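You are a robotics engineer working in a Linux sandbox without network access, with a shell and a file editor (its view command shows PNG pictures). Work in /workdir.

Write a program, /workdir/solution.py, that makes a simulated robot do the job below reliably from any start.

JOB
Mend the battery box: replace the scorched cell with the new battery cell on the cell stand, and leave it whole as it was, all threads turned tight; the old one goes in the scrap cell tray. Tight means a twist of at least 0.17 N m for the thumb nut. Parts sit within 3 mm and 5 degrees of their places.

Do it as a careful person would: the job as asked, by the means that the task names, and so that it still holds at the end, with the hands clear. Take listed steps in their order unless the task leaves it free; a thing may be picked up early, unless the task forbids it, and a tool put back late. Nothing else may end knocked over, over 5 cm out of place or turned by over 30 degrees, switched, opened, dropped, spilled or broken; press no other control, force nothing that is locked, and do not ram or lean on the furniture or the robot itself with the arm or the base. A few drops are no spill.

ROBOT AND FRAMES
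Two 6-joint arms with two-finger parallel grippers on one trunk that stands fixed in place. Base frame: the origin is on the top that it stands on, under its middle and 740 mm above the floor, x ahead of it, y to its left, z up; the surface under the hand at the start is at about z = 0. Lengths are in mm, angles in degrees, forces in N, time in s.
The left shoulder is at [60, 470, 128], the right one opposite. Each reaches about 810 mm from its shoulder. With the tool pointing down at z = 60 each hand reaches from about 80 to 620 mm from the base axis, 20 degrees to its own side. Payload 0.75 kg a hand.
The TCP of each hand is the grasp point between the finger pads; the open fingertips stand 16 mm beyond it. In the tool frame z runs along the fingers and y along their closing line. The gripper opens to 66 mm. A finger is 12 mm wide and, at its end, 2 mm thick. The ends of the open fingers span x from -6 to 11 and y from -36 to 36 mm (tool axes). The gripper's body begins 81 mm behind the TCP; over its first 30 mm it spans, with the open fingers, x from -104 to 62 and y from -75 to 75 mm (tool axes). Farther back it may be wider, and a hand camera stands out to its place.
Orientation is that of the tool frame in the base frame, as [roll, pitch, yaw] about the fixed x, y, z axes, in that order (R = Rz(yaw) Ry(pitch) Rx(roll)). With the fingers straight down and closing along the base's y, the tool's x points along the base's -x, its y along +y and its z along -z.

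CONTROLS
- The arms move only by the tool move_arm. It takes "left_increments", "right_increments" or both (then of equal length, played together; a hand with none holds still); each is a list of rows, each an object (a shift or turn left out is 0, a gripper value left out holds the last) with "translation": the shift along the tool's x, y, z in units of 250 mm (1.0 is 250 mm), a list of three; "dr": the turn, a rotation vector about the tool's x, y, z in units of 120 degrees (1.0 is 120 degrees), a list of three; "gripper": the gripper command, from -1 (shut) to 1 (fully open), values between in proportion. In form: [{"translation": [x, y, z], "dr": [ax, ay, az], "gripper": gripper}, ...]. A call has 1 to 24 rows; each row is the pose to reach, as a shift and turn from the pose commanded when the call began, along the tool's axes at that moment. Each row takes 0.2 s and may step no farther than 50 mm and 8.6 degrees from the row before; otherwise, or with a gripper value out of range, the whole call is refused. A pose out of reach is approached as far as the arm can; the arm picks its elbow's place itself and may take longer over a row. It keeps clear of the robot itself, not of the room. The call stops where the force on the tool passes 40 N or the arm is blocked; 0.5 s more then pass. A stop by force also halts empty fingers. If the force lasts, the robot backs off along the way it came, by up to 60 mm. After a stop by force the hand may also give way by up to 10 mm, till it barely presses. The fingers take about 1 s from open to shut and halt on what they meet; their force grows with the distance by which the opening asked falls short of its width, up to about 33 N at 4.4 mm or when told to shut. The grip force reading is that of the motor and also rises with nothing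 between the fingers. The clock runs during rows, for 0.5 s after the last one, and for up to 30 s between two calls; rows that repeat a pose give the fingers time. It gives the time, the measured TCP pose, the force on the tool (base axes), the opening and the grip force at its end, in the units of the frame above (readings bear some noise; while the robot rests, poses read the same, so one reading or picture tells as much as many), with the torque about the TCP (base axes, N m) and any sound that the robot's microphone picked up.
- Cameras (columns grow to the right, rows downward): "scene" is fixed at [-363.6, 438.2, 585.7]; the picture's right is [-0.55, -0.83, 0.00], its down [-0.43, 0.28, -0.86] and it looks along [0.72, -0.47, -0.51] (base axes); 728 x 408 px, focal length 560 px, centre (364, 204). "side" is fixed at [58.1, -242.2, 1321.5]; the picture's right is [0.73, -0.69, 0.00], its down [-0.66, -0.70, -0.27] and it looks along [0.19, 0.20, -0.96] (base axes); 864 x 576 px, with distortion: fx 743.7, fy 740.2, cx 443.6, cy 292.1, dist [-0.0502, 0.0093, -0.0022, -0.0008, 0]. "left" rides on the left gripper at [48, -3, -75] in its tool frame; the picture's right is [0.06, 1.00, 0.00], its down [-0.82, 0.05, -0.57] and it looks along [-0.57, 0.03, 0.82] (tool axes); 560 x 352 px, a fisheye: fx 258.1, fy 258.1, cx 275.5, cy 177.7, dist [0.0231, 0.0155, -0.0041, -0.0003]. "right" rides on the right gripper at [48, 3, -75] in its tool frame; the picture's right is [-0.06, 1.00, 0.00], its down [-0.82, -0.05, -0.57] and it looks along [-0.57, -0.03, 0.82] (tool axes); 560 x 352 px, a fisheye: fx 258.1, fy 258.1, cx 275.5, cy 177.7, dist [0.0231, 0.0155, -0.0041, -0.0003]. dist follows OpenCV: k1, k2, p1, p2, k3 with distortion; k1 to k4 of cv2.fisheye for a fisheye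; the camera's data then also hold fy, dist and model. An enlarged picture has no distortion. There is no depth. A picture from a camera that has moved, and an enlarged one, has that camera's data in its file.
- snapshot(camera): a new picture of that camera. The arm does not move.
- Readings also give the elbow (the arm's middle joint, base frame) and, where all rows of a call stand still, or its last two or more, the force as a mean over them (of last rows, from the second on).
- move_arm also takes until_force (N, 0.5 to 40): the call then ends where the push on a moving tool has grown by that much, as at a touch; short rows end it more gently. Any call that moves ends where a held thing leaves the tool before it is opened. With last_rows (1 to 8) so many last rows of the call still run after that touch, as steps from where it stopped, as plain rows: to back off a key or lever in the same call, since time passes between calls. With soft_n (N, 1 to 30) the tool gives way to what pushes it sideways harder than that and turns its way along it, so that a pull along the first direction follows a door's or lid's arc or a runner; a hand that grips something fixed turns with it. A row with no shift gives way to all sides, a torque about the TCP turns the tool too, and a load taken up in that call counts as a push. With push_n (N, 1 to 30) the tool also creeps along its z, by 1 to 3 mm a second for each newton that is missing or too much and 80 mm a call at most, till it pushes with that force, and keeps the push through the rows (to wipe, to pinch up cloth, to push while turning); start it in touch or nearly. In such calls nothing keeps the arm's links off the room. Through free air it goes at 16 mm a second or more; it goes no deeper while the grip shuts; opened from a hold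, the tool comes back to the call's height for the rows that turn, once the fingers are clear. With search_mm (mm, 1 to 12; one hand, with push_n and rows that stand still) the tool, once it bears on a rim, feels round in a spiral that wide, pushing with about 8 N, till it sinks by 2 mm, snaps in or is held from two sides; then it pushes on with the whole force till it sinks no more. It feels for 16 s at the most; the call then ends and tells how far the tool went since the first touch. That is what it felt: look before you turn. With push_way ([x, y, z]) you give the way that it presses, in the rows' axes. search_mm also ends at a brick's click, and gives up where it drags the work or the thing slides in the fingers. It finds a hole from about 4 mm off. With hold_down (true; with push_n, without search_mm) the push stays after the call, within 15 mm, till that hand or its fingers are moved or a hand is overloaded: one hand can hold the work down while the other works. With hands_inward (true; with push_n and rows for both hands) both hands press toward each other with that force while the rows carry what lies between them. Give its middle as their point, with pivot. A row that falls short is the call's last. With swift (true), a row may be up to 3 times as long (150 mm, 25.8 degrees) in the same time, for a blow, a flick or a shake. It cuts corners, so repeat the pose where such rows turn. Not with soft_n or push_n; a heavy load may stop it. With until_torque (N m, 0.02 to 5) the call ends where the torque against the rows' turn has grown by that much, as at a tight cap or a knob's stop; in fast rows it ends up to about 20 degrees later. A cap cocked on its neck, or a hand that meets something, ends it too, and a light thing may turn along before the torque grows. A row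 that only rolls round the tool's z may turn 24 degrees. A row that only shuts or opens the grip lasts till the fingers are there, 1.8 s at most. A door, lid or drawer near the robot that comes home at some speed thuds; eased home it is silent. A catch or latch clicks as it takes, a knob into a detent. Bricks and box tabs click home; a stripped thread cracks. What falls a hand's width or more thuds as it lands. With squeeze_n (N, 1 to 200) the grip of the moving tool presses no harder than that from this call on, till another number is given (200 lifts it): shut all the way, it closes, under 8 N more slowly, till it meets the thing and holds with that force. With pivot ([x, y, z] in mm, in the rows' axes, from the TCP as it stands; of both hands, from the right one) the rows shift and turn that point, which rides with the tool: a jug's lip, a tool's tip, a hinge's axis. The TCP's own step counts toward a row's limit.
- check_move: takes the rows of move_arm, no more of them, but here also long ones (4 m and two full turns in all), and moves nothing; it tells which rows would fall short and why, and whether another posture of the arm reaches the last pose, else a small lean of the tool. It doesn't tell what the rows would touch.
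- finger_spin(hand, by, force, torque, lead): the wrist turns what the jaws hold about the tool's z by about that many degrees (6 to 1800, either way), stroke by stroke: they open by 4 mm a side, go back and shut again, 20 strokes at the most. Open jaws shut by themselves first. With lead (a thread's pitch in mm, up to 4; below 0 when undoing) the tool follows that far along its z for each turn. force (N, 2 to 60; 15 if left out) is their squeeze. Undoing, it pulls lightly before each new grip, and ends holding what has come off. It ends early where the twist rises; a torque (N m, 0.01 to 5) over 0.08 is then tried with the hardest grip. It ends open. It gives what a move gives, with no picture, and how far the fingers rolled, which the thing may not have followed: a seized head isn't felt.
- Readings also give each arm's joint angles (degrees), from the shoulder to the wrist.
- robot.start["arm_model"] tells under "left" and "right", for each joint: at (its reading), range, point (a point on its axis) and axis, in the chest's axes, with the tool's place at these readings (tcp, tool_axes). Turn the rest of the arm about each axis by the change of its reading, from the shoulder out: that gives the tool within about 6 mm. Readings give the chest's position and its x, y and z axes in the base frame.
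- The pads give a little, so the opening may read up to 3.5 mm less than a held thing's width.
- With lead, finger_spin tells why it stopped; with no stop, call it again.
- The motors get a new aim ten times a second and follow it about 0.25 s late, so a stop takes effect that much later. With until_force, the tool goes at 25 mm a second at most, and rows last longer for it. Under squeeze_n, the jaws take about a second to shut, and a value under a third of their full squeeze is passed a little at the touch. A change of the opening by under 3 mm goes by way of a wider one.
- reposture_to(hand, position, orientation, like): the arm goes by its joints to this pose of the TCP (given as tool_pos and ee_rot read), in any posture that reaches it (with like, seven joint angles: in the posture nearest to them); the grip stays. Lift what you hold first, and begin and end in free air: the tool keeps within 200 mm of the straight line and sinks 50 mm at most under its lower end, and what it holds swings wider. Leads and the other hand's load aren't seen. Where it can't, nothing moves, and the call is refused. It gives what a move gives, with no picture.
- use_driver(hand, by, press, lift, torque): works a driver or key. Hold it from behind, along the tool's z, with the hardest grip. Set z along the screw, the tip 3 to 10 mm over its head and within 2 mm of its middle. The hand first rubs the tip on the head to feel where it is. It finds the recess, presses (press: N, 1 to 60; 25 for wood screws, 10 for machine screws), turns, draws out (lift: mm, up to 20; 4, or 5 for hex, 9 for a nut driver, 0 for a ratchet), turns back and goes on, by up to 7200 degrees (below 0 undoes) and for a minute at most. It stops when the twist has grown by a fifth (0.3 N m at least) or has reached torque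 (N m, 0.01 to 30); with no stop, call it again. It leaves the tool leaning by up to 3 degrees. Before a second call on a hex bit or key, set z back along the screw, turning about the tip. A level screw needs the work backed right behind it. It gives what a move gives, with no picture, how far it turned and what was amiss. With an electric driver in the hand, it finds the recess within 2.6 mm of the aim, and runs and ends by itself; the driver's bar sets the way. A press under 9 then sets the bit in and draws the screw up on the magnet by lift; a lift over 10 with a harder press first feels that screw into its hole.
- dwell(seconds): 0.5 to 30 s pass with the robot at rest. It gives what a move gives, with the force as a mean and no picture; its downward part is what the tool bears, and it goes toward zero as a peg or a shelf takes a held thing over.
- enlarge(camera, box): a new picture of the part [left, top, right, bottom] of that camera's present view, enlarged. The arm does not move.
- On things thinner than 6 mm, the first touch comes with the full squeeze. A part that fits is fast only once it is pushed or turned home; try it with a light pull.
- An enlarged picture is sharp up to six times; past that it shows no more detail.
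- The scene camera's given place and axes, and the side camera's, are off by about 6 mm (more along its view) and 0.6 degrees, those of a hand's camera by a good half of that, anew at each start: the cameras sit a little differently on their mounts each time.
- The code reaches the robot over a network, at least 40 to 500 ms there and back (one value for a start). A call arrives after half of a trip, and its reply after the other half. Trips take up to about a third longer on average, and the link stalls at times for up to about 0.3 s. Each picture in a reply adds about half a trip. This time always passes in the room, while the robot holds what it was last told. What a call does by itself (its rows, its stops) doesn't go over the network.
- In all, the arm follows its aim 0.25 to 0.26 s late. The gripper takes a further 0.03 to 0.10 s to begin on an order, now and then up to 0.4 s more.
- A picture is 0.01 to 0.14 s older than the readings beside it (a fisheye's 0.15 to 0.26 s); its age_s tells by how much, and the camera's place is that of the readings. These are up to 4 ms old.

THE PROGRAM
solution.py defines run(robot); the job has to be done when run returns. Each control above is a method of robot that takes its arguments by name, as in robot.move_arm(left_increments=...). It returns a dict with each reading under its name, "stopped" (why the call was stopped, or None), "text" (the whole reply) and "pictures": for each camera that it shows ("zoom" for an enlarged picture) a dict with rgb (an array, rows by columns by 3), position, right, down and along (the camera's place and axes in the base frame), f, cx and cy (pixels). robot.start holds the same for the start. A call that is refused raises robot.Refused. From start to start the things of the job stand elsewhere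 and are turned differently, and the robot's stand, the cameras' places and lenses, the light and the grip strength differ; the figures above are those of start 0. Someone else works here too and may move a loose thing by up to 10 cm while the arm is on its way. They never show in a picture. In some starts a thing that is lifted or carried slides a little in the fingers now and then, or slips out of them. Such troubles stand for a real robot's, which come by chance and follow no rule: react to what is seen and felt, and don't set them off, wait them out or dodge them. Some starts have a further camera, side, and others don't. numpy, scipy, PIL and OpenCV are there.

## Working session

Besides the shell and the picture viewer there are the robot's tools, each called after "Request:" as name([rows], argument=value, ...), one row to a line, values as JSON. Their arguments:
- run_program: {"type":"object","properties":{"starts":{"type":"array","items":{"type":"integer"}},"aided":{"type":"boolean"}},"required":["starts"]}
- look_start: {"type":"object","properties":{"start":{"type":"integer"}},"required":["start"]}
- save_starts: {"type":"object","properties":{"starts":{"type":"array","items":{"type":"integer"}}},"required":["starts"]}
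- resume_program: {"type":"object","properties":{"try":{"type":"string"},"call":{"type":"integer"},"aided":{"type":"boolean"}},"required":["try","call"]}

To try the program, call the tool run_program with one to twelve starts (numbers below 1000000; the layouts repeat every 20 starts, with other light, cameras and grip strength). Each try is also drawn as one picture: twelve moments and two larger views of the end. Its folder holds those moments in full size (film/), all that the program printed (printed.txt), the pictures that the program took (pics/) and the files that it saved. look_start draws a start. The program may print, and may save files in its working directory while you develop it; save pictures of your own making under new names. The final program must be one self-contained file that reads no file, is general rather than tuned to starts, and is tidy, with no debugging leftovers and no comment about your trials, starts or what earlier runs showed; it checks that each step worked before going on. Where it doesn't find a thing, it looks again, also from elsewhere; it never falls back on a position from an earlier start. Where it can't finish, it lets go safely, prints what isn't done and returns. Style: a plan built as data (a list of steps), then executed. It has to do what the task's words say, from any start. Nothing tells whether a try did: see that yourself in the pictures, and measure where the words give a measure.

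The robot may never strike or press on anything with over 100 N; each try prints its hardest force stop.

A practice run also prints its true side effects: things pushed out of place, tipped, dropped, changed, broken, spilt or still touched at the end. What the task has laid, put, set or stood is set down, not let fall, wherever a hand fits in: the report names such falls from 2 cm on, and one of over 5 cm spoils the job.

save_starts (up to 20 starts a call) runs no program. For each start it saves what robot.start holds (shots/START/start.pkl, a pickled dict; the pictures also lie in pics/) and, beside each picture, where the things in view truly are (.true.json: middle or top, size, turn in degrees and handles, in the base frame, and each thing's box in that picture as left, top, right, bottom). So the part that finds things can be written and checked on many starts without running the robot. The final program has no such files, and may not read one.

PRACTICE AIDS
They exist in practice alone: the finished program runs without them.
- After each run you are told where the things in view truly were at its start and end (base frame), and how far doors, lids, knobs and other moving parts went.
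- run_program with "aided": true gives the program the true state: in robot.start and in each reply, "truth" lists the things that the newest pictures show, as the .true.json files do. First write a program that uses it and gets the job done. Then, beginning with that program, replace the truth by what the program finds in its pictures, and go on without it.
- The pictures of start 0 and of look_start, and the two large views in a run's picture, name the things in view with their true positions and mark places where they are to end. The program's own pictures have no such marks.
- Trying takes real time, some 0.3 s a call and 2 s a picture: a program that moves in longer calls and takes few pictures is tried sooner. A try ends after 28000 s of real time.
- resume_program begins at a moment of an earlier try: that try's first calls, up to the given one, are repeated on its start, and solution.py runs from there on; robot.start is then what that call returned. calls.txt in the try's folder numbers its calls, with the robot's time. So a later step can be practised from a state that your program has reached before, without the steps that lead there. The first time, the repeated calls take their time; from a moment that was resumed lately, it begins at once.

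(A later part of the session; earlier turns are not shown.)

```bash
cd /workdir/dev && cat src/55_relief.py src/60_bench.py
```

```text
# ---------------------------------------------------------------- the table

WORK_AREA = (200, 0), 420                              # middle and half width of what the hands reach
TRAVEL_HEIGHT, CARRY_HEIGHT = 90.0, 28.0               # kept over the table by the empty hand, and by a part in it
HEADROOM = 15.0                                        # kept over what stands on the table
ELBOW_ROOM, ELBOW_SLOPE = 100, 2.8                     # near the work, things are no higher than this or lean away
POLE_FOOT, POLE_RADIUS, POLE_SLOPE = 45.0, 25.0, -0.58  # the robot's own camera pole, which leans back


class Relief:
    """How high things stand on the table, on a grid."""

    STEP, CORNER, SIZE, CEILING = 10.0, np.array([-300.0, -750.0]), (105, 151), 280.0

    def __init__(self, heights=None):
        self.heights = np.full(self.SIZE, self.CEILING) if heights is None else heights

    @classmethod
    def carved(cls, views, known):
        """All but the known things. Space counts as free where the green top was seen through it."""
        levels = np.arange(0, cls.CEILING + 1, 20)
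        points = lattice(*(c + cls.STEP * np.arange(n) for c, n in zip(cls.CORNER, cls.SIZE)), levels)
        free = points[:, 2] == cls.CEILING
        for view in views:
            free[~free] = view.probe("bare", apply(inv(view.T), points[~free]))[1]
        seen, bare = sum(np.int32(view.probe("bare", apply(inv(view.T), points[::len(levels)]))) for view in views)
        free[::len(levels)] &= bare > 0.45 * seen        # shiny things mirror the top in some views
        relief = cls(levels[free.reshape(*cls.SIZE, -1).argmax(2)])
        under, near = (np.any([relief.footprint(apply(t.world, t.kind.bulk(margin))) for t in known], 0)
                       for margin in (20, ELBOW_ROOM))
        relief.heights[under] = 0
        depth = cls.STEP * (cv2.distanceTransform(np.uint8(relief.heights > 20), cv2.DIST_L2, 5) - 1)
        relief.heights[near] = np.minimum(relief.heights, np.maximum(ELBOW_SLOPE * depth, ELBOW_ROOM))[near]
        for side in (-1, 1):
            relief.heights[relief.footprint(SHOULDER * (1, side, 1) + outline([Round(125, 0)], SHOULDER, 30)[0])] = 60
        for z in range(40, 320, 20):
            radius = POLE_RADIUS if z > 100 else POLE_FOOT
            relief.stand(outline([Round(radius, z + radius / 2, x=POLE_SLOPE * max(z - 80, 0))], np.zeros(3), 9)[0])
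        return relief

    def footprint(self, points):
        mask = np.zeros(self.SIZE, np.uint8)
        cells = np.round((points[:, :2] - self.CORNER) / self.STEP)[:, ::-1].astype(np.int32)
        return cv2.fillConvexPoly(mask, cv2.convexHull(cells), 1) > 0

    def stand(self, points):
        self.heights = np.maximum(self.heights, self.footprint(points) * points[:, 2].max())

    def furnished(self, things, margin):
        """With these things standing on it, and all made wider by the margin."""
        relief = Relief(self.heights)
        for thing in things:
            relief.stand(apply(thing.world, thing.kind.bulk()))
        size = 2 * int(margin / self.STEP) + 1
        return Relief(cv2.dilate(relief.heights, cv2.getStructuringElement(cv2.MORPH_ELLIPSE, (size, size))))

    def at(self, points):
        cells = np.clip(np.round((points[..., :2] - self.CORNER) / self.STEP).astype(int), 0, np.subtract(self.SIZE, 1))
        return self.heights[cells[..., 0], cells[..., 1]]

    def clearance(self, points):
        """How far the points lie above what stands on the table."""
        heights = self.at(points)
        return np.where(heights > 0, points[..., 2] - heights, 1e3).min(-1)


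def route(arm, goal, bulk, relief):
    """The cheapest way from above the tool to above the goal, as its cost and its waypoints. Height is costly."""
    level, step, slope = (CARRY_HEIGHT, 14, 3.3) if arm.held else (TRAVEL_HEIGHT, 22, 1.5)
    ends = np.array([[*arm.polar(T), *untwist(inv(pointing_down(T[:3, 3], heading_of(T))) @ T)] for T in (arm.tool, goal)])
    length = norm(goal[:2, 3] - arm.tool[:2, 3])
    shares = np.linspace(0, 1, 2 + int(max(length / step, abs(np.diff(ends[:, 1] + ends[:, 2])[0]) / 10)))
    detours = lattice(np.roll(np.arange(-14, 6), -14) * step, np.roll(np.arange(-7, 8), -7) * 9)
    floors = np.minimum(level, 20 + 2 * length * np.minimum(shares, 1 - shares))
    stages, cost = [], np.where(detours.any(1), np.inf, 0)
    for knot, floor in zip(ends[0] + np.outer(shares, ends[1] - ends[0]), floors):
        distance, heading = knot[0] + detours[:, 0], knot[1] + knot[2] + detours[:, 1]
        place = complex(*arm.shoulder[:2]) + distance * np.exp(1j * RAD * knot[1])
        x, y, z = apply(pointing_down((0, 0, 0), 0) @ twist(knot[3:]), bulk).T
        points = place[:, None] + np.exp(1j * RAD * heading)[:, None] * (x + 1j * y)
        top = np.sqrt(np.maximum((UPPER_ARM + FOREARM - 12) ** 2 - distance ** 2, 0)) + SHOULDER[2] - HAND
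        need = HEADROOM - relief.clearance(np.stack([points.real, points.imag, z + 0 * points.real], -1))
        need = np.maximum(need, np.minimum(floor - z.min(), np.maximum(top, 20 - z.min())))
        price = 1 + (np.maximum(need + z.min() - level, 0) / 50) ** 2 + np.maximum(need - top, 0) + np.maximum(200 - distance, 0)
        came_from = None
        if stages:
            gaps = np.hypot(abs(place[:, None] - stages[-1][0]), 1.2 * (heading[:, None] - stages[-1][1]))
            costs = np.where(gaps < 2.3 * step, gaps * price[:, None] + cost, np.inf)
            came_from, cost = costs.argmin(1), costs.min(1)
        stages.append((place, heading, need, twist(knot[3:]), came_from))
    poses, i = [], 0
    for place, heading, need, lean, came_from in stages[::-1]:
        poses.insert(0, pointing_down((place[i].real, place[i].imag, need[i]), heading[i]) @ lean)
        i = i if came_from is None else came_from[i]
    path = np.array(poses)[:, :3, 3]
    path[[0, -1], 2] = np.maximum(path[[0, -1], 2], (arm.tool[2, 3], goal[2, 3]))
    along = np.r_[0, np.cumsum(norm(np.diff(path[:, :2], axis=0)))]
    arch = np.minimum(np.maximum.accumulate(path[:, 2]), np.maximum.accumulate(path[::-1, 2])[::-1])
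    heights = (arch - slope * abs(along - along[:, None])).max(1)
    return cost[0], [at_height(T, z) for T, z in zip(poses, heights)]


# ---------------------------------------------------------------- the bench: where things are

# How far a thing may have shifted between two looks, as a rule and at worst (its own axes; mm, degrees).
DRIFT = {"fixed": ([0] * 6, [0] * 6),
         "box": ([0.6, 0.6, 0.2, 0.15, 0.3, 0.3], [2.5, 2.5, 5, 2, 2, 2]),
         "hand": ([0.2, 0.7, 0.8, 1, 0.4, 0.4], [0.3, 3, 7, 7, 1, 1]),
         "table": ([1.5, 1.5, 0, 0, 0, 1], [9, 9, 0.5, 0.5, 0.5, 7])}
DRIFT["tray"] = DRIFT["table"]
RISES = {"hand": np.arange(-12, 5, 2.0)}       # heights to which it may have slid
EDGE_DOUBT = 0.12       # how far light and blur shift a part's outline


class Thing:
    """A part with its pose T: in the tool frame while a hand holds it, else in the base frame."""

    def __init__(self, name, kind, belief, seat=None):
        self.name, self.kind, self.seat = name, kind, seat
        self.T, self.place, self.holder = None, None, None
        belief.add(self, np.zeros(6))

    @property
    def world(self):
        return self.holder.tool @ self.T if self.holder else self.T

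    def nudge(self, dx):
        if self.place:
            self.T = self.T @ twist(dx)

    def spread(self, sigma):
        """A covariance for its pose, from sigmas about its grip if it is held, else along its axes set level."""
        frame = pose((0, 0, self.kind.grip)) if self.holder else pose(R=self.T[:3, :3].T @ rot_z(yaw_of(self.T)))
        A = adjoint(frame) * sigma
        return A @ A.T


class Bench:
    """Both arms, the things, and the ways of seeing them."""

    def __init__(self, robot):
        self.robot, self.belief, self.relief = robot, Belief(), Relief()
        readings = dict(robot.start)
        self.arms = [Arm(robot, name, self.belief, readings) for name in ("right", "left")]
        self.things = {name: Thing(name, kind, self.belief, seat) for name, kind, seat in INVENTORY}
        self.nest, self.carrier = self.things["nest"], self.things["carrier"]
        self.overviews = []

    def note(self, thing, place, T=None, sigma=np.zeros(6), holder=None):
        """Takes it that the thing is at a new place; at None, it has to be looked for."""
        if thing.holder:
            thing.T, thing.holder.held = thing.world, None
        thing.place, thing.holder, thing.T = place, holder, thing.T if T is None else T
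        if holder:
            holder.held = thing
        self.belief.reset(thing, thing.spread(sigma))

    def seat_of(self, thing):
        return self.carrier.T @ thing.seat

    def standing(self, margin, but=()):
        things = [t for t in self.things.values() if t.place and not t.holder and t not in but]
        return self.relief.furnished(things, margin)

    def route(self, arm, goal, opening=None):
        bulk = hand_bulk(max(arm.opening, opening or 0))
        if arm.held:
            bulk = np.vstack([bulk, apply(arm.held.T, arm.held.kind.bulk())])
        return route(arm, goal, bulk, self.standing(20))

    def travel(self, arm, goal, opening=None):
        _, way = self.route(arm, goal, opening)
        if way[0][2, 3] > arm.tool[2, 3] + 4:
            arm.move(way[0], pace=20)
        arm.move(*way[1:], pace=17 if arm.held else 35, opening=opening)
        if way[-1][2, 3] > goal[2, 3] + 1:
            arm.move(goal, pace=20)

    # -- measuring

    def sighting(self, arm, T, holder=None):
        """The pose T in the arm's camera, and how that depends on the arms' errors."""
        def seen(errors):
            camera = arm.true(arm.q, errors[arm]) @ arm.eye(errors[arm])
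            return inv(camera) @ (holder.true(holder.q, errors[holder]) @ T if holder else T)

        errors = {a: a.errors for a in self.arms}
        Z, H = seen(errors), np.zeros((6, len(self.belief.cov)))
        for a in {arm, holder or arm}:
            nudges = 0.01 * np.eye(len(ARM_SIGMA))
            H[:, a.slot] = np.transpose([100 * untwist(inv(Z) @ seen({**errors, a: a.errors + d})) for d in nudges])
        return Z, H

    def screens(self, view, but):
        return [(t.kind.shapes, inv(view.T) @ t.world) for t in self.things.values() if t.place and t is not but]

    def measure(self, arm, thing, view):
        """Looks for the thing about where it should be; what is seen corrects its pose and the arm's errors."""
        view.T = arm.tool @ arm.eye()
        Z, H = self.sighting(arm, thing.T, thing.holder)
        H[:, thing.slot] = np.eye(6)
        screens, drifts = self.screens(view, thing), [thing.spread(sigma) for sigma in DRIFT[thing.place]]
        near = far = Fit(view, thing.kind.shapes, Z, H @ self.belief.cov @ H.T + drifts[0], screens)
        if near.support < 0.81:
            far = Fit(view, thing.kind.shapes, Z, H @ self.belief.cov @ H.T + drifts[1], screens, rises=RISES.get(thing.place, ()))
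        sunk = thing.place == "box" and thing.T[2, 3] + far.shift[2] < min(thing.seat[2, 3], HOOD_TOP) - 1.5
        shifted = not sunk and min(far.support * min(far.count / (near.count + 1), 1), 0.88) > near.support + 0.07
        fit = far if shifted else near
        if fit.support < 0.5 or fit.support < 0.75 and thing.place == "table" and fit.likeness(thing.kind) < 0.4:
            return False
        self.belief.loosen(thing, drifts[int(shifted)])
        self.belief.absorb(H, fit, EDGE_DOUBT / thing.kind.half[0])
        return True

    def look(self, arm, *things, margin=1.25):
        """Measures the things in one picture; tells whether the last one was seen."""
        points = np.vstack([apply(inv(arm.tool) @ t.world, t.kind.bulk(8, 40)) for t in things])
        view = arm.picture(points, margin)
        return [self.measure(arm, thing, view) for thing in things][-1]

    def expect(self, arm, thing):
        """Looks at a thing that no hand holds; if it isn't there, it counts as lost."""
        if not self.look(arm, *[self.nest] * (thing.place == "box"), thing):
            if thing.place != "box":
                self.note(thing, None)
            raise Trouble(f"the {thing.name} is not seen where it should be")

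    def sight_fingers(self, arm):
        """Finds how the camera sits on the hand."""
        for opening in (30, 60):
            arm.grip(opening)
            edges = finger_edges(arm.opening)
            view = arm.picture(outline(edges, None, 5)[0], 1.4)
            view.free[:] = 1
            Z, H = self.sighting(arm, np.eye(4), arm)
            fit = Fit(view, edges, Z, H @ self.belief.cov @ H.T, step=2)
            if fit.support < 0.7:
                raise Trouble(f"the {arm.name} fingers are not seen")
            self.belief.absorb(H, fit)

    # -- searching

    def overview(self, arm):
        self.overviews.append((arm, arm.snapshot(), arm.q))

    def overview_pictures(self):
        for arm, view, q in self.overviews:
            view.T = arm.true(q) @ arm.eye()
        return [view for _, view, _ in self.overviews]

    def nearest_arm(self, T):
        return min(self.arms, key=lambda arm: arm.polar(T)[0])

    def face(self, arm, T, height, aside=0.0):
        """Brings the hand's camera to look down on a place, from as near as there is room."""
        (distance, bearing, _), relief = arm.polar(T), self.standing(30)
        for back in range(0, 400, 20):
            goal = arm.from_polar(max(distance - height / 4 - back, 180), bearing + aside, -3 * aside, height + back / 2)
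            if arm.solve(raised(goal, 20)) is not None and relief.clearance(apply(goal, hand_bulk(66))) > 0:
                return self.travel(arm, goal, 66)

    def find(self, thing):
        """Looks for a loose thing: round its last place, then from other sides, then all over the table."""
        if thing.T is not None:
            last = thing.T
            arm = self.nearest_arm(last)
            self.use(arm)
            for height, aside in ((190, 0), (240, 12), (240, -12)):
                self.face(arm, last, height, aside)
                if self.find_in(thing, [arm.snapshot()], last[:2, 3], 170):
                    return
        for arm in self.arms:
            self.use(arm)
            for station in arm.stations:
                self.travel(arm, station, 66)
                if self.find_in(thing, [arm.snapshot()], *WORK_AREA):
                    return
        raise Trouble(f"the {thing.name} is nowhere to be seen")

    def candidates(self, thing, view, centre, radius):
        """What in this view might be the thing, lying any way: merit, kind and pose, the best first."""
        for other in self.things.values():
            if other.place in ("table", "fixed", "box") and other.kind is not TRAY:
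                X = apply(inv(view.T) @ other.T, other.kind.bulk(-3, 200))
                if X[:, 2].min() > 10:
                    view.cover(X)
        found, screens = [], self.screens(view, thing)
        for kind in thing.kind.lies:
            for rest in kind.rests():
                cov = np.diag(np.square([4, 5, 6, 4, 8, 5] if rest[2, 3] else [4, 4, 3, 1, 1, 5 + 100 / kind.half[1]]))
                for score, T in search(kind, view, centre, radius, rest, count=6):
                    if score > 0.3:
                        fit = Fit(view, kind.shapes, inv(view.T) @ T, cov, screens)
                        merit = fit.support * (0.5 + 0.5 * min(fit.likeness(kind) / 0.85, 1)) - 0.04 * (rest[2, 3] > 0)
                        found.append((merit, kind, view.T @ fit.T, score, fit))
        return sorted(found, key=lambda f: -f[0])

    def find_in(self, thing, views, centre, radius):
        """Takes a close look at what might be the thing in these views."""
        last = thing.T
        others = Relief(np.zeros(Relief.SIZE)).furnished([t for t in self.things.values() if t.place == "table"], 0)
        found = sorted((f for view in views for f in search(thing.kind, view, centre, radius)), key=lambda f: -f[0])
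        for T in [T for score, T in found if score > 0.25 and others.at(T[:3, 3]) == 0][:3]:
            if last is not None and T[:3, 0] @ last[:3, 0] < 0:
                T = T @ flat(0, 0, 180)
            arm = self.nearest_arm(T)
            self.use(arm)
            self.face(arm, T, 70 + thing.kind.height + thing.kind.half[1])
            self.note(thing, "table", T, [4, 4, 0.1, 0.1, 0.1, 4])
            if self.look(arm, thing):
                return True
            self.note(thing, None, last)
        return False

    def use(self, arm):
        """Takes the other hand out of this one's way."""
        for other in self.arms:
            if other is not arm and norm(other.tool[:3, 3] - other.home[:3, 3]) > 60:
                self.travel(other, other.home)
```

```bash
cd /workdir/dev && cat src/70_skills.py
```

```text
# ---------------------------------------------------------------- picking and placing

def grip_pose(arm, kind, T, offset=TIP_X):
    """The tool pose that grips a part at T, with the part's middle at the tool's x = offset."""
    return T @ pointing_down((0, 0, kind.grip + TIP_Z), 90 * arm.side) @ pose((-offset, 0, 0))


def reaches(arm, G, lift):
    distance, bearing, swivel = arm.polar(G)
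    return abs(swivel) < 150 and distance > 150 and all(
        arm.solve(pose((*8 * rot_z(bearing)[:2, 0], dz)) @ G) is not None for dz in (0, lift))


def reaches_seat(bench, arm, thing):
    return reaches(arm, grip_pose(arm, thing.kind, bench.seat_of(thing)), ROD_TOP + HEADROOM - thing.seat[2, 3])


def best_turn(arm, kind, T, relief):
    """Of the turns that leave a thing on the table as it is, the one that gives the hand most room."""
    rated = []
    for turn in range(0, 360, 20 if kind.round else 180):
        G = grip_pose(arm, kind, T @ flat(0, 0, turn))
        if reaches(arm, G, kind.height - kind.grip + 32):
            room = min(relief.clearance(apply(G, hand_bulk(kind.gape))), 10)
            rated.append((room - (abs(arm.polar(G)[2]) if kind.round else turn) / 50, turn))
    return T @ flat(0, 0, max(rated)[1]) if rated else None


def can_pick(bench, arm, thing):
    if thing.place == "box":
        return reaches_seat(bench, arm, thing)
    return best_turn(arm, thing.kind, thing.T, bench.relief) is not None


def descend(arm, G, heights):
    for height in heights:
        arm.move(raised(G, height), pace=max(3, abs(arm.tool[2, 3] - G[2, 3] - height) / 5))


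def press(arm, G, heights):
    """Goes down in stages until the hand bears on something; tells whether it does."""
    free = arm.push
    for height in heights:
        arm.move(raised(G, height), pace=3, touching=True)
        lag = arm.tool[2, 3] - G[2, 3] - height
        if lag > 3.5 or lag > 0.6 and arm.push > free + 4:
            return True
    return False


def settle(arm, G):
    """Goes down the last millimetres in small steps, as the joints stick and slip, and stays there."""
    for _ in range(10):
        gap = arm.tool[2, 3] - G[2, 3]
        if gap < 0.7:
            break
        arm.sink(max(0.6, gap / 3))
    arm.relax()


def hover(bench, arm, thing):
    """Brings the open hand over the thing, so that its camera has it in plain view."""
    kind = thing.kind
    bench.use(arm)
    bench.travel(arm, raised(grip_pose(arm, kind, thing.T, -20), kind.height - kind.grip + 30), kind.gape)


def straddle(bench, arm, thing, offset=TIP_X):
    """Brings the open fingers round the thing."""
    kind = thing.kind
    above, slack = kind.height - kind.grip + 20, np.array([1.5 if kind.round else 3, 1.5, kind.slack])
    hover(bench, arm, thing)
    bench.expect(arm, thing)
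    for extra in (0, 0.2, 0.4, 0.8):
        G = grip_pose(arm, kind, thing.T, offset)
        descend(arm, G, (above, 14, 8, 3.5))
        settle(arm, G)
        bench.expect(arm, thing)
        if (abs(inv(grip_pose(arm, kind, thing.T, offset)) @ arm.tool)[:3, 3] < slack + extra).all():
            return
        above = 20
    raise Trouble(f"the hand does not come to rest at the {thing.name}")


def take_hold(bench, arm, thing):
    arm.grip(0)
    if abs(arm.opening + 1.3 - thing.kind.width) > 1.5:
        arm.grip(thing.kind.gape)
        raise Trouble(f"the grip on the {thing.name} has the wrong width")
    held = inv(arm.tool) @ thing.T
    held[1, 3] = 0
    bench.note(thing, "hand", held, [0.5, 1, 1, 1, 1, 1], arm)


def let_go(bench, arm, place, T, sigma):
    thing = arm.held
    arm.relax()
    bench.note(thing, place, T, sigma)
    arm.grip(thing.kind.gape)
    arm.move(raised(arm.tool, thing.kind.height - thing.kind.grip + 22), pace=8)


def look_in_hand(bench, arm, *others):
    if not any(bench.look(arm, *others, arm.held, margin=margin) for margin in (1.25, 1.8)):
        raise Trouble(f"the {arm.held.name} is not seen between the fingers")


def pick(bench, arm, thing):
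    if thing.place == "box":
        return (unscrew if thing.kind is NUT else draw_out)(bench, arm, thing)
    bench.note(thing, thing.place, best_turn(arm, thing.kind, thing.T, bench.standing(10, [thing])), [2, 2, 0.1, 0.1, 0.1, 1])
    straddle(bench, arm, thing)
    take_hold(bench, arm, thing)
    arm.move(raised(arm.tool, 20), pace=6)
    look_in_hand(bench, arm)


def draw_out(bench, arm, thing):
    """Lifts a part off the rods or out of its pocket, and gives way if it jams."""
    straddle(bench, arm, thing)
    take_hold(bench, arm, thing)
    G = arm.tool
    for height in np.arange(4, entry_of(thing) + 14, 7):
        arm.move(raised(G, height), pace=3, touching=True)
        if G[2, 3] + height - arm.tool[2, 3] > 5 and arm.push < -8:
            press(arm, G, np.arange(arm.tool[2, 3] - G[2, 3], -5, -4))
            let_go(bench, arm, "box", bench.seat_of(thing), DRIFT["box"][1])
            raise Trouble(f"the {thing.name} jams")
    arm.move(raised(G, ROD_TOP + HEADROOM - thing.seat[2, 3]), pace=8)
    look_in_hand(bench, arm)


def free_spot(bench, arm, thing, arms):
    """A pose on the bare table that all these arms reach, near the box but out of the way of the work."""
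    kind, snug, wide = thing.kind, bench.standing(10), bench.standing(20)
    places = lattice(np.arange(-160, 520, 10), np.arange(-660, 661, 10), [0])
    spans = {a: norm(places[:, :2] - a.shoulder[:2]) for a in bench.arms}
    cost = {NUT: 2, HOOD: 0.2}.get(kind, 0.8) * norm(places - bench.nest.T[:3, 3])
    cost += sum(0.5 * abs(spans[a] - 280) + np.maximum(spans[a] - 480, 0) for a in arms)
    cost += sum(np.maximum(640 - spans[a], 0) for a in bench.arms if a not in arms)
    cost += sum(6 * np.maximum(70 + kind.half[1] - norm(places - t.T[:3, 3]), 0)
                for t in bench.things.values() if t.place == "table" and t.kind is NEW_CELL)
    options, rated = [], []
    for turn in (0,) if kind.round else (0, 30, -30, 60, -60, 90):
        foot = apply(flat(0, 0, turn), kind.bulk(12)[::2])
        bare = (snug.at(places[:, None] + foot).max(1) == 0) & np.all([abs(spans[a] - 385) < 175 for a in arms], 0)
        options += [(cost[i] + 0.4 * abs(turn), *places[i, :2], turn) for i in np.flatnonzero(bare)]
    options.sort()
    for cost, x, y, turn in options[:200] + options[200::5]:
        if len(rated) > 30 or any(total < cost + 150 or norm(T[:2, 3] - (x, y)) < 50 for total, T in rated):
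            continue
        turned = [best_turn(a, kind, flat(x, y, turn), snug) for a in arms]
        if any(T is None for T in turned):
            continue
        hands = np.vstack([apply(grip_pose(a, kind, T), hand_bulk(kind.gape)) for a, T in zip(arms, turned)])
        if snug.clearance(hands) > 0 and wide.clearance(hands) > -20:
            spot = turned[arms.index(arm)]
            rated.append((cost + 0.3 * bench.route(arm, raised(spot, CARRY_HEIGHT) @ inv(thing.T))[0], spot))
    if not rated:
        raise Trouble(f"there is no room on the table for the {thing.name}")
    return min(rated, key=lambda r: r[0])[1]


def set_down(bench, arm, spot, place="table"):
    thing = arm.held
    bench.travel(arm, raised(spot, 30) @ inv(thing.T))
    look_in_hand(bench, arm)
    G = spot @ inv(thing.T)
    descend(arm, G, (22, 15, 9))
    if not press(arm, G, np.arange(4.5, -14, -2.5)) or thing.world[2, 3] > spot[2, 3] + 6:
        raise Trouble(f"the {thing.name} does not meet the {place} where it should")
    let_go(bench, arm, place, flat(*thing.world[:2, 3], yaw_of(thing.world), spot[2, 3]), [2, 2, 0.1, 0.1, 0.1, 1])
    bench.expect(arm, thing)


def recover(bench, thing):
    """Finds a lost thing again; one lost over its seat may have dropped back into it."""
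    last = thing.T
    if thing.seat is not None and norm(last[:2, 3] - bench.seat_of(thing)[:2, 3]) < 10:
        bench.note(thing, "box", bench.seat_of(thing), DRIFT["box"][0])
        if sits(bench, thing):
            return
        bench.note(thing, None, last)
    bench.find(thing)


def bring(bench, thing, arms):
    """Gets the thing into one of these hands, by way of the table if only the other one reaches it."""
    if not arms:
        raise Trouble(f"no hand reaches the place for the {thing.name}")
    while thing.holder not in arms:
        if thing.holder:
            set_down(bench, thing.holder, free_spot(bench, thing.holder, thing, bench.arms))
        elif not thing.place:
            recover(bench, thing)
        else:
            able = [arm for arm in bench.arms if can_pick(bench, arm, thing)]
            if not able:
                raise Trouble(f"no hand reaches the {thing.name}")
            pick(bench, min(able, key=lambda arm: (arm not in arms, arm.polar(thing.T)[0])), thing)
    return thing.holder


def entry_of(thing):
    """How far above its seat a part meets the rods or the rim of its pocket."""
    if thing.kind in (NEW_CELL, OLD_CELL):
        return POCKET_TOP - thing.seat[2, 3]
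    return ROD_TOP - (HOOD_TOP - 3 if thing.kind is HOOD else thing.seat[2, 3])


def sight_rods(bench, arm, thing):
    """Holds the part aside, so that one picture shows both it and where it has to go."""
    over = at_height(bench.seat_of(thing), ROD_TOP + HEADROOM + 4) @ inv(thing.T)
    aside = (-22 * (thing.kind is NUT), 0, 0) if thing.kind.round else (35, 3.5 * thing.kind.half[0] * arm.side, 0)
    bench.travel(arm, over @ pose(aside))
    look_in_hand(bench, arm)
    if not bench.look(arm, bench.nest, *[bench.things["hood"]] * (thing.kind is NUT), bench.carrier, margin=1.05):
        raise Trouble("the carrier is not seen in its nest")
    arm.move(at_height(bench.seat_of(thing), ROD_TOP + HEADROOM + 4) @ inv(thing.T), pace=12)


def insert(bench, arm, thing):
    """Lowers a held part to its seat; where it catches on the way, it is eased off and tried a little aside."""
    gap = entry = entry_of(thing)
    sight_rods(bench, arm, thing)
    descend(arm, bench.seat_of(thing) @ inv(thing.T), [entry + 21, entry + 15])
    look_in_hand(bench, arm, bench.nest)
    for aside in np.array([(0, 0), (0, 0), (0, -1), (0, 1), (-1, 0), (1, 0), (0, 0)]):
        G = flat(*aside * (1.3 if gap > entry - 3 else 0.8), 0) @ bench.seat_of(thing) @ inv(thing.T)
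        if norm(G[:2, 3] - arm.tool[:2, 3]) > 6:
            break
        descend(arm, G, gap + np.array([9, 5.5, 2.5]))
        press(arm, G, np.r_[np.arange(gap - 1.5, 0, -5), -2, -5, -8])
        look_in_hand(bench, arm, bench.nest)
        gap = thing.world[2, 3] - bench.seat_of(thing)[2, 3]
        if gap < min(0.62 * entry, 5):
            return let_go(bench, arm, "box", bench.seat_of(thing), DRIFT["box"][0])
    raise Trouble(f"the {thing.name} does not go in")


def sits(bench, thing, height=None):
    """Whether a part of the box is seen in its place."""
    seat = bench.seat_of(thing) if height is None else at_height(bench.seat_of(thing), height)
    arm = min(bench.arms, key=lambda a: (not reaches_seat(bench, a, thing), norm(a.tool[:3, 3] - seat[:3, 3])))
    hover(bench, arm, thing)
    if not bench.look(arm, bench.nest, thing):
        return False
    miss = inv(seat) @ thing.T
    return norm(miss[:2, 3]) < 3 and miss[2, 3] < 3.5 and tilt_of(miss) < 5


# ---------------------------------------------------------------- the thumb nuts

STROKE, NUT_GAPE = 234.0, 34.0
TIGHT, TIGHT_ENOUGH = 0.27, 0.21        # N m: the twist aimed at, and the least accepted where the fingers slip


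def regrip(arm, swivel):
    """Lets go of the nut, turns the hand to this angle from the middle of its range, and grips again."""
    arm.roll(swivel - arm.side * arm.command[5], jaws=(NUT_GAPE, 0))
    if abs(arm.opening + 1 - NUT.width) > 2:
        arm.grip(NUT.gape)
        raise Trouble("the fingers have missed the nut")


def unscrew(bench, arm, nut):
    hood = bench.things["hood"]
    straddle(bench, arm, nut, offset=0)
    swivel = arm.side * arm.command[5]
    turns = (bench.seat_of(nut)[2, 3] - nut.T[2, 3]) / THREAD_PITCH
    for stroke in range(int(np.ceil((max(turns, 0.5) + 0.7) * 360 / STROKE))):
        regrip(arm, STROKE / 2)
        arm.roll(-STROKE, lead=THREAD_PITCH * (stroke * STROKE < turns * 360))
    regrip(arm, swivel + 60)
    arm.roll(-60)
    bench.note(nut, "box", bench.seat_of(nut))
    take_hold(bench, arm, nut)
    G = arm.tool
    descend(arm, G, (4, 8))
    if not bench.look(arm, hood) or apply(hood.T @ inv(hood.seat), nut.seat[:3, 3])[2] > nut.seat[2, 3] + 2.5:
        press(arm, G, (4, 0, -3))
        let_go(bench, arm, "box", nut.world, DRIFT["box"][1])
        raise Trouble(f"the {nut.name} has not come off")
    descend(arm, G, [25])
    look_in_hand(bench, arm)


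def run_down(bench, arm, nut):
    """Spins the nut down till it bears on the hood, the last turn slowly."""
    straddle(bench, arm, nut, offset=0)
    turns = (nut.T[2, 3] - HOOD_TOP) / THREAD_PITCH
    while turns > -2.5:
        regrip(arm, -STROKE / 2)
        turns -= STROKE / 360
        if arm.roll(STROKE, 23.5 if turns > 0.8 else 11.2, THREAD_PITCH * (turns > 0), until_torque=0.08):
            arm.roll(-arm.side * arm.command[5], jaws=(NUT.gape, None))
            return bench.note(nut, "box", at_height(bench.seat_of(nut), HOOD_TOP), [0.6, 0.6, 1.5, 0.2, 0.2, 0])
    arm.grip(NUT.gape)
    raise Trouble(f"the {nut.name} does not run down")


def twist_tight(bench, arm, nut):
    """Turns on in small steps until the wrist's torque, less its friction, shows the nut tight."""
    straddle(bench, arm, nut, offset=2.5)
    arm.roll(-30)
    idle = []
    for _ in range(6):
        arm.roll(3)
        idle.append(arm.torque)
    regrip(arm, arm.side * arm.command[5])
    twists = [0, 0]
    while sorted(twists)[-2] < TIGHT and len(twists) < 16 and arm.opening > NUT.width - 2:
        arm.roll(1 if twists[-1] > TIGHT else 3)
        twists.append(arm.torque - np.median(idle))
    arm.grip(NUT.gape)
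    arm.move(raised(arm.tool, 35), pace=8)
    return sorted(twists)[-2] >= TIGHT_ENOUGH
```

```bash
cd /workdir/dev && cat src/80_plan.py; cat mk.sh; cat debug.py
```

```text
# ---------------------------------------------------------------- the steps of the job
# Each step can be run again after a trouble: it goes on from the state that the bench is in.

def raise_hands(bench):
    for arm in bench.arms:
        distance, bearing, swivel = arm.polar(arm.tool)
        arm.move(arm.from_polar(min(distance, 380), bearing, swivel, arm.home[2, 3]), opening=66)
    withdraw(bench)


def withdraw(bench):
    for arm in bench.arms:
        bench.travel(arm, arm.home)


def box_views(bench):
    """Ever more pictures that may show the box."""
    fixed = [name for name in ("scene", "side") if name in bench.robot.start["pictures"]]
    for name in fixed:
        yield View(bench.robot.snapshot(camera=name)["pictures"][name])
    for arm in bench.arms:
        for station in arm.stations:
            bench.travel(arm, station, 66)
            yield arm.picture(lattice((-400, 40), (-250, 250), [200]), 1)


def find_box(bench, box):
    for view in box_views(bench):
        fits = [Fit(view, BOX.shapes, inv(view.T) @ T, np.diag(np.square([9, 9, 3, 0.5, 0.5, 6])), step=4)
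                for _, T in search(BOX, view, *WORK_AREA, count=24)]
        best = max(fits, key=lambda fit: fit.support * (fit.count > 200))
        if best.support > 0.65:
            T = view.T @ best.T
            return bench.note(box, "fixed", flat(*T[:2, 3], wrap(yaw_of(T), 180)))
    raise Trouble("the battery box is not seen")


def look_around(bench, box):
    """Each hand looks over the table from above, and learns its coarse errors from the sight of the box."""
    bench.overviews.clear()
    for arm in bench.arms:
        arm.errors[:] = 0
        bench.belief.reset(arm, np.diag(ARM_SIGMA ** 2))
        bench.use(arm)
        bench.sight_fingers(arm)
        distance, bearing, _ = arm.polar(box.T)
        bench.travel(arm, arm.from_polar(max(distance - 200, 210), bearing, 0, arm.home[2, 3]), 66)
        if not (bench.look(arm, box, margin=1.8) and bench.look(arm, box)):
            raise Trouble(f"the {arm.name} hand does not see the box")
        for station in arm.stations:
            bench.travel(arm, station)
            bench.overview(arm)
            if abs(wrap(bearing - arm.polar(station)[1])) < 30:
                bench.look(arm, box)
    bench.relief = Relief.carved(bench.overview_pictures(), [box])


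def calibrate(bench, box):
    """Each hand looks at the box from near by, in several postures."""
    for arm in bench.arms:
        bench.use(arm)
        seen = []
        for x, y, z, heading in ((0, -120, 220, 90), (-15, -60, 190, 30), (10, -80, 180, 120), (0, -70, 165, 90)):
            G = box.T @ pointing_down((x, y * arm.side, z), heading * arm.side)
            while not reaches(arm, G, 10) and arm.polar(G)[0] > 400:
                G = pose(-15 * rot_z(arm.polar(G)[1])[:, 0]) @ G
            bench.travel(arm, G, 66)
            seen.append(bench.look(arm, box))
            bench.overview(arm)
        if sum(seen) < 3:
            raise Trouble(f"the {arm.name} hand loses sight of the box")


def take_stock(bench, box, *loose):
    """Notes the parts of the box, finds the loose things, and maps what else stands on the table."""
    views = bench.overview_pictures()
    bench.relief = Relief.carved(views, [box])
    for thing in loose:
        if not thing.place and not bench.find_in(thing, views, *WORK_AREA):
            bench.find(thing)
    bench.relief = Relief.carved(views, [box, *loose])
    bench.note(box, None)
    bench.note(bench.nest, "fixed", box.T)
    for thing in bench.things.values():
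        if thing.seat is not None:
            seat = at_height(thing.seat, HOOD_TOP) if thing.kind is NUT else thing.seat
            bench.note(thing, "box", box.T @ seat, DRIFT["box"][0])


def take_off(bench, part):
    if part.place != "table":
        arm = bring(bench, part, bench.arms)
        set_down(bench, arm, free_spot(bench, arm, part, [arm]))


def tell_scorched(bench, old, new):
    """The scorched cell is the one whose sleeve is no longer purple."""
    arm = bench.nearest_arm(bench.nest.T)
    bench.use(arm)
    sleeves = np.array([apply(bench.carrier.T @ T, lattice((-3, 3), (-3, 3), (25, 32, 39, 46))) for T in POCKETS])
    counts = np.zeros((2, len(POCKETS)))
    for x, y, z, heading in ((-40, -25, 150, 20), (-60, -60, 160, 50), (60, -60, 160, 130)):
        bench.travel(arm, bench.nest.T @ pointing_down((x, y * arm.side, z), heading * arm.side), 66)
        bench.expect(arm, bench.carrier)
        view = arm.picture(apply(inv(arm.tool), sleeves.reshape(-1, 3)))
        counts += np.sum(view.probe("purple", apply(inv(view.T), sleeves)), 2)
        purple = counts[1] / np.maximum(counts[0], 1)
        worst, next_worst = np.argsort(purple)[:2]
        if counts[0].min() >= 8 and purple[worst] < purple[next_worst] - 0.3:
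            old.seat = new.seat = POCKETS[worst]
            bench.note(bench.things[f"cell {worst}"], None)
            return bench.note(old, "box", bench.seat_of(old), DRIFT["box"][0])
    raise Trouble("no cell looks scorched")


def scrap(bench, cell, tray):
    if not tray.place:
        bench.find(tray)
    arms = [arm for arm in bench.arms if best_turn(arm, cell.kind, tray.T, bench.relief) is not None]
    arm = bring(bench, cell, arms)
    spot = best_turn(arm, cell.kind, raised(tray.T, TRAY_FLOOR), bench.standing(10))
    bench.travel(arm, raised(spot, 80) @ inv(cell.T) @ pose((40, 0, 0)))
    bench.expect(arm, tray)
    set_down(bench, arm, best_turn(arm, cell.kind, raised(tray.T, TRAY_FLOOR), bench.standing(10)), "tray")


def put_in(bench, part):
    if not part.place:
        recover(bench, part)
    if part.place != "box" or not sits(bench, part):
        insert(bench, bring(bench, part, [arm for arm in bench.arms if reaches_seat(bench, arm, part)]), part)
        if not sits(bench, part):
            raise Trouble(f"the {part.name} does not sit in its place")


def screw_down(bench, nut):
    run_down(bench, bench.nearest_arm(nut.T), nut)


def tighten(bench, nut):
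    arm = bench.nearest_arm(nut.T)
    if not twist_tight(bench, arm, nut):
        run_down(bench, arm, nut)
        raise Trouble(f"the {nut.name} is not tight yet")
    if not sits(bench, nut, HOOD_TOP):
        raise Trouble(f"the {nut.name} does not sit on the hood")


def lay_aside(bench):
    for arm in bench.arms:
        if arm.held:
            set_down(bench, arm, free_spot(bench, arm, arm.held, [arm]))


def open_hands(bench):
    for arm in bench.arms:
        if arm.held:
            bench.note(arm.held, None)
        arm.grip(arm.opening + 12)


PLAN = [
    ("raise the hands", raise_hands),
    ("find the battery box", find_box, "box"),
    ("look over the table", look_around, "box"),
    ("set the hands true by the box", calibrate, "box"),
    ("find the new cell and the scrap tray", take_stock, "box", "tray", "new cell"),
    ("take off the left thumb nut", take_off, "left nut"),
    ("take off the right thumb nut", take_off, "right nut"),
    ("take off the hood", take_off, "hood"),
    ("take off the board", take_off, "board"),
    ("take off the contact bar", take_off, "bar"),
    ("take off the spacer", take_off, "spacer"),
    ("tell which cell is scorched", tell_scorched, "scorched cell", "new cell"),
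    ("put the scorched cell in the scrap tray", scrap, "scorched cell", "tray"),
    ("put in the new cell", put_in, "new cell"),
    ("put back the spacer", put_in, "spacer"),
    ("put back the contact bar", put_in, "bar"),
    ("put back the board", put_in, "board"),
    ("put back the hood", put_in, "hood"),
    ("put on the right thumb nut", put_in, "right nut"),
    ("screw down the right thumb nut", screw_down, "right nut"),
    ("put on the left thumb nut", put_in, "left nut"),
    ("screw down the left thumb nut", screw_down, "left nut"),
    ("tighten the left thumb nut", tighten, "left nut"),
    ("tighten the right thumb nut", tighten, "right nut"),
    ("take the hands clear", withdraw),
]
RETREAT = [("set down what is held", lay_aside), ("open the hands", open_hands), ("take the hands clear", withdraw)]
ATTEMPTS = 6


def attempt(bench, title, action, *names):
    for _ in range(ATTEMPTS):
        try:
            action(bench, *(bench.things[name] for name in names))
            return True
        except (Trouble, bench.robot.Refused) as trouble:
            print(f"{title}: {trouble}")
            if isinstance(trouble, Slip):
                bench.note(trouble.thing, None)
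    return False


def run(robot):
    bench = Bench(robot)
    for done, step in enumerate(PLAN):
        if not attempt(bench, *step):
            for last_step in RETREAT:
                attempt(bench, *last_step)
            print("Not done:", "; ".join(title for title, *_ in PLAN[done:-1]))
            return
    print("Done: the cell is replaced, the box closed and both nuts are tight.")
#!/bin/bash
# mk.sh [extra python line]  -> debug build ; mk.sh final -> clean build
cd /workdir
if [ "$1" = final ]; then cat dev/src/*.py > solution.py; else (cat dev/src/*.py dev/debug.py; echo "$1") > solution.py; fi
python3 -c "import ast;ast.parse(open('solution.py').read());exec(open('solution.py').read())" && wc -l solution.py


# ======== development wrapper ========
import pickle, time, traceback, sys
np.set_printoptions(precision=1, suppress=True, linewidth=200)
_LOG=[];_PICS=[];_B={};_depth=[0]
def _t(): return _B['b'].arms[0].readings['t'] if 'b' in _B else 0
def _log(*a):
    _LOG.append('%6.1f c%-4d'%(_t(),_B.get('calls',0))+'  '*_depth[0]+' '.join(str(x) for x in a))
_TN={'hood':'battery hood','board':'board','bar':'bar','spacer':'spacer','new cell':'battery cell','scorched cell':'scorched','left nut':'nut','right nut':'nut','carrier':'carrier','tray':'tray','box':'battery hood'}
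def _truth(th):
    c=apply(th.world,(0,0,th.kind.height/2+4*(th.name=='carrier')));L=[t for t in _B.get('truth') or [] if _TN.get(th.name,'?') in t['name'] and 'centre' in t]
    if not L: return ''
    t=min(L,key=lambda t:norm(c-t['centre']))
    if th.name=='box': _B['off']=np.r_[(c-t['centre'])[:2],0]
    return 'TRUE %s tilt %s yaw %s d %s'%(np.array(t['centre']),t.get('tilt'),t.get('yaw'),c-_B.get('off',0)-t['centre'])
class _Robot:
    def __init__(s,r): s._r=r;s.start=r.start;s.Refused=r.Refused
    def __getattr__(s,n):
        def f(**k):
            r=getattr(s._r,n)(**k);_B['calls']=_B.get('calls',0)+1
            if r.get('pictures'): _B['truth']=r.get('truth')
            ex=[l for l in r['text'].split('\n') if any(w in l.lower() for w in('sound','thud','crack','click','heard'))]
            if ex or r.get('stopped'): _log('!!',n,r.get('stopped'),ex)
            return r
        return f
_vi=View.__init__
def _view_init(s,p):
    _vi(s,p);s.n=len(_PICS);_PICS.append(dict(jpg=cv2.imencode('.jpg',s.rgb[:,:,::-1],[1,92])[1],fits=[],tag='',cam={k:v for k,v in p.items() if k!='rgb'},view=s))
    if len(_PICS)>1: _close(_PICS[-2])
def _close(e):
    v=e.pop('view',None)
    if v is not None: e['free']=cv2.imencode('.png',v.free)[1];e['T']=v.T
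View.__init__=_view_init
_fi=Fit.__init__;_F=[]
def _fit_init(s,view,*a,**k):
    _fi(s,view,*a,**k);_F.append(s);del _F[:-4]
Fit.__init__=_fit_init
_ab=Belief.absorb
def _absorb(s,H,fit,*a): _B['fit']=fit;_ab(s,H,fit,*a)
Belief.absorb=_absorb
_me=Bench.measure
def _measure(s,arm,th,view,*a,**k):
    _F.clear();_B['fit']=None;r=_me(s,arm,th,view,*a,**k);e=_PICS[view.n];e['tag']+=' '+th.name+('' if r else '!')
    f=_B['fit'] or max(_F,key=lambda f:f.support)
    e['fits'].append(view.pixels(apply(f.T,f.visible(f.T)[0])).astype(np.float16))
    e.setdefault('cases',[]).append(dict(name=th.name,place=th.place,start=f.start,covs=[x.cov for x in _F],screens=[(t.name,inv(view.T)@t.world) for t in s.things.values() if t.place and t is not th],ok=r))
    _log('p%d'%view.n,arm.name[0],th.name,th.place,'ok' if r else 'FAIL','/'.join('%.2f'%x.support for x in _F),'n%d'%f.count,f.shift,'at',th.world[:3,3],'tilt %.1f'%tilt_of(th.world),('in %s'%th.T[:3,3] if th.holder else ''),_truth(th))
    return r
Bench.measure=_measure
_mv=Arm.move
def _move(s,*w,**k):
    try: _mv(s,*w,**k)
    finally: _log('mv',s.name[0],w[-1][:3,3],'h%.0f'%heading_of(w[-1]),'err',s.tool[:3,3]-w[-1][:3,3],'F%.1f'%s.push,'o%.1f'%s.opening,('top %.0f'%max(x[2,3] for x in w) if len(w)>1 else ''),'T' if k.get('touching') else '')
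Arm.move=_move
_ro=Arm.roll
def _roll(s,angle,*a,**k):
    r=_ro(s,angle,*a,**k);_log('roll %.0f q6 %.0f'%(angle,s.q[5]),s.tool[:3,3],'M%.2f F%.1f o%.1f g%.0f'%(s.torque,s.push,s.opening,s.readings[s.name+'_finger_force']));return r
Arm.roll=_roll
def _trace(f,name):
    def g(*a,**k):
        _log('>',name,*[x.name for x in a if hasattr(x,'name')]);_depth[0]+=1
        try: return f(*a,**k)
        except Trouble as e:
            if not hasattr(e,'seen'): e.seen=1;_log('TROUBLE',e)
            raise
        finally: _depth[0]-=1
    return g
for _n in 'straddle take_hold let_go draw_out set_down insert sight_rods unscrew run_down twist_tight press stand_up sits recover'.split():
    if _n in globals(): globals()[_n]=_trace(globals()[_n],_n)
for _n in ('find','find_in'): setattr(Bench,_n,_trace(getattr(Bench,_n),_n))
_se=search
def search(*a,**k):
    r=_se(*a,**k);_log('search','p%d'%a[1].n,[(round(float(s),2),T[:2,3].round().tolist(),round(yaw_of(T)),round(tilt_of(T))) for s,T in r[:3]]);return r
_at=attempt;_STATES={}
def _state(b):
    return dict(calls=_B.get('calls',0),cov=b.belief.cov.copy(),relief=b.relief.heights.copy(),arms=[(a.errors.copy(),a.mount,a.command.copy()) for a in b.arms],off=_B.get('off',0),
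        things={n:(t.T,t.place,t.holder and t.holder.name,t.seat) for n,t in b.things.items()},standing=b.standing(0).heights)
def attempt(b,title,*a):
    _B['b']=b;_STATES[title]=_state(b);_log('==',title,'cpu %.0f'%time.process_time());r=_at(b,title,*a);_save()
    if title==globals().get('STOP_AFTER'): raise SystemError('stop')
    return r
def _save():
    open('log.txt','w').write('\n'.join(_LOG)+'\n')
_run=run
def run(robot):
    try: _run(_Robot(robot))
    except SystemError: pass
    except Exception: _log(traceback.format_exc());print(traceback.format_exc()[-120:])
    finally:
        _STATES['end']=_state(_B['b']);_save()
        for e in _PICS:_close(e)
        pickle.dump(_PICS,open('pics.pkl','wb'));pickle.dump(_STATES,open('states.pkl','wb'));print('t',_t(),'calls',_B['calls'],'pics',len(_PICS))
```

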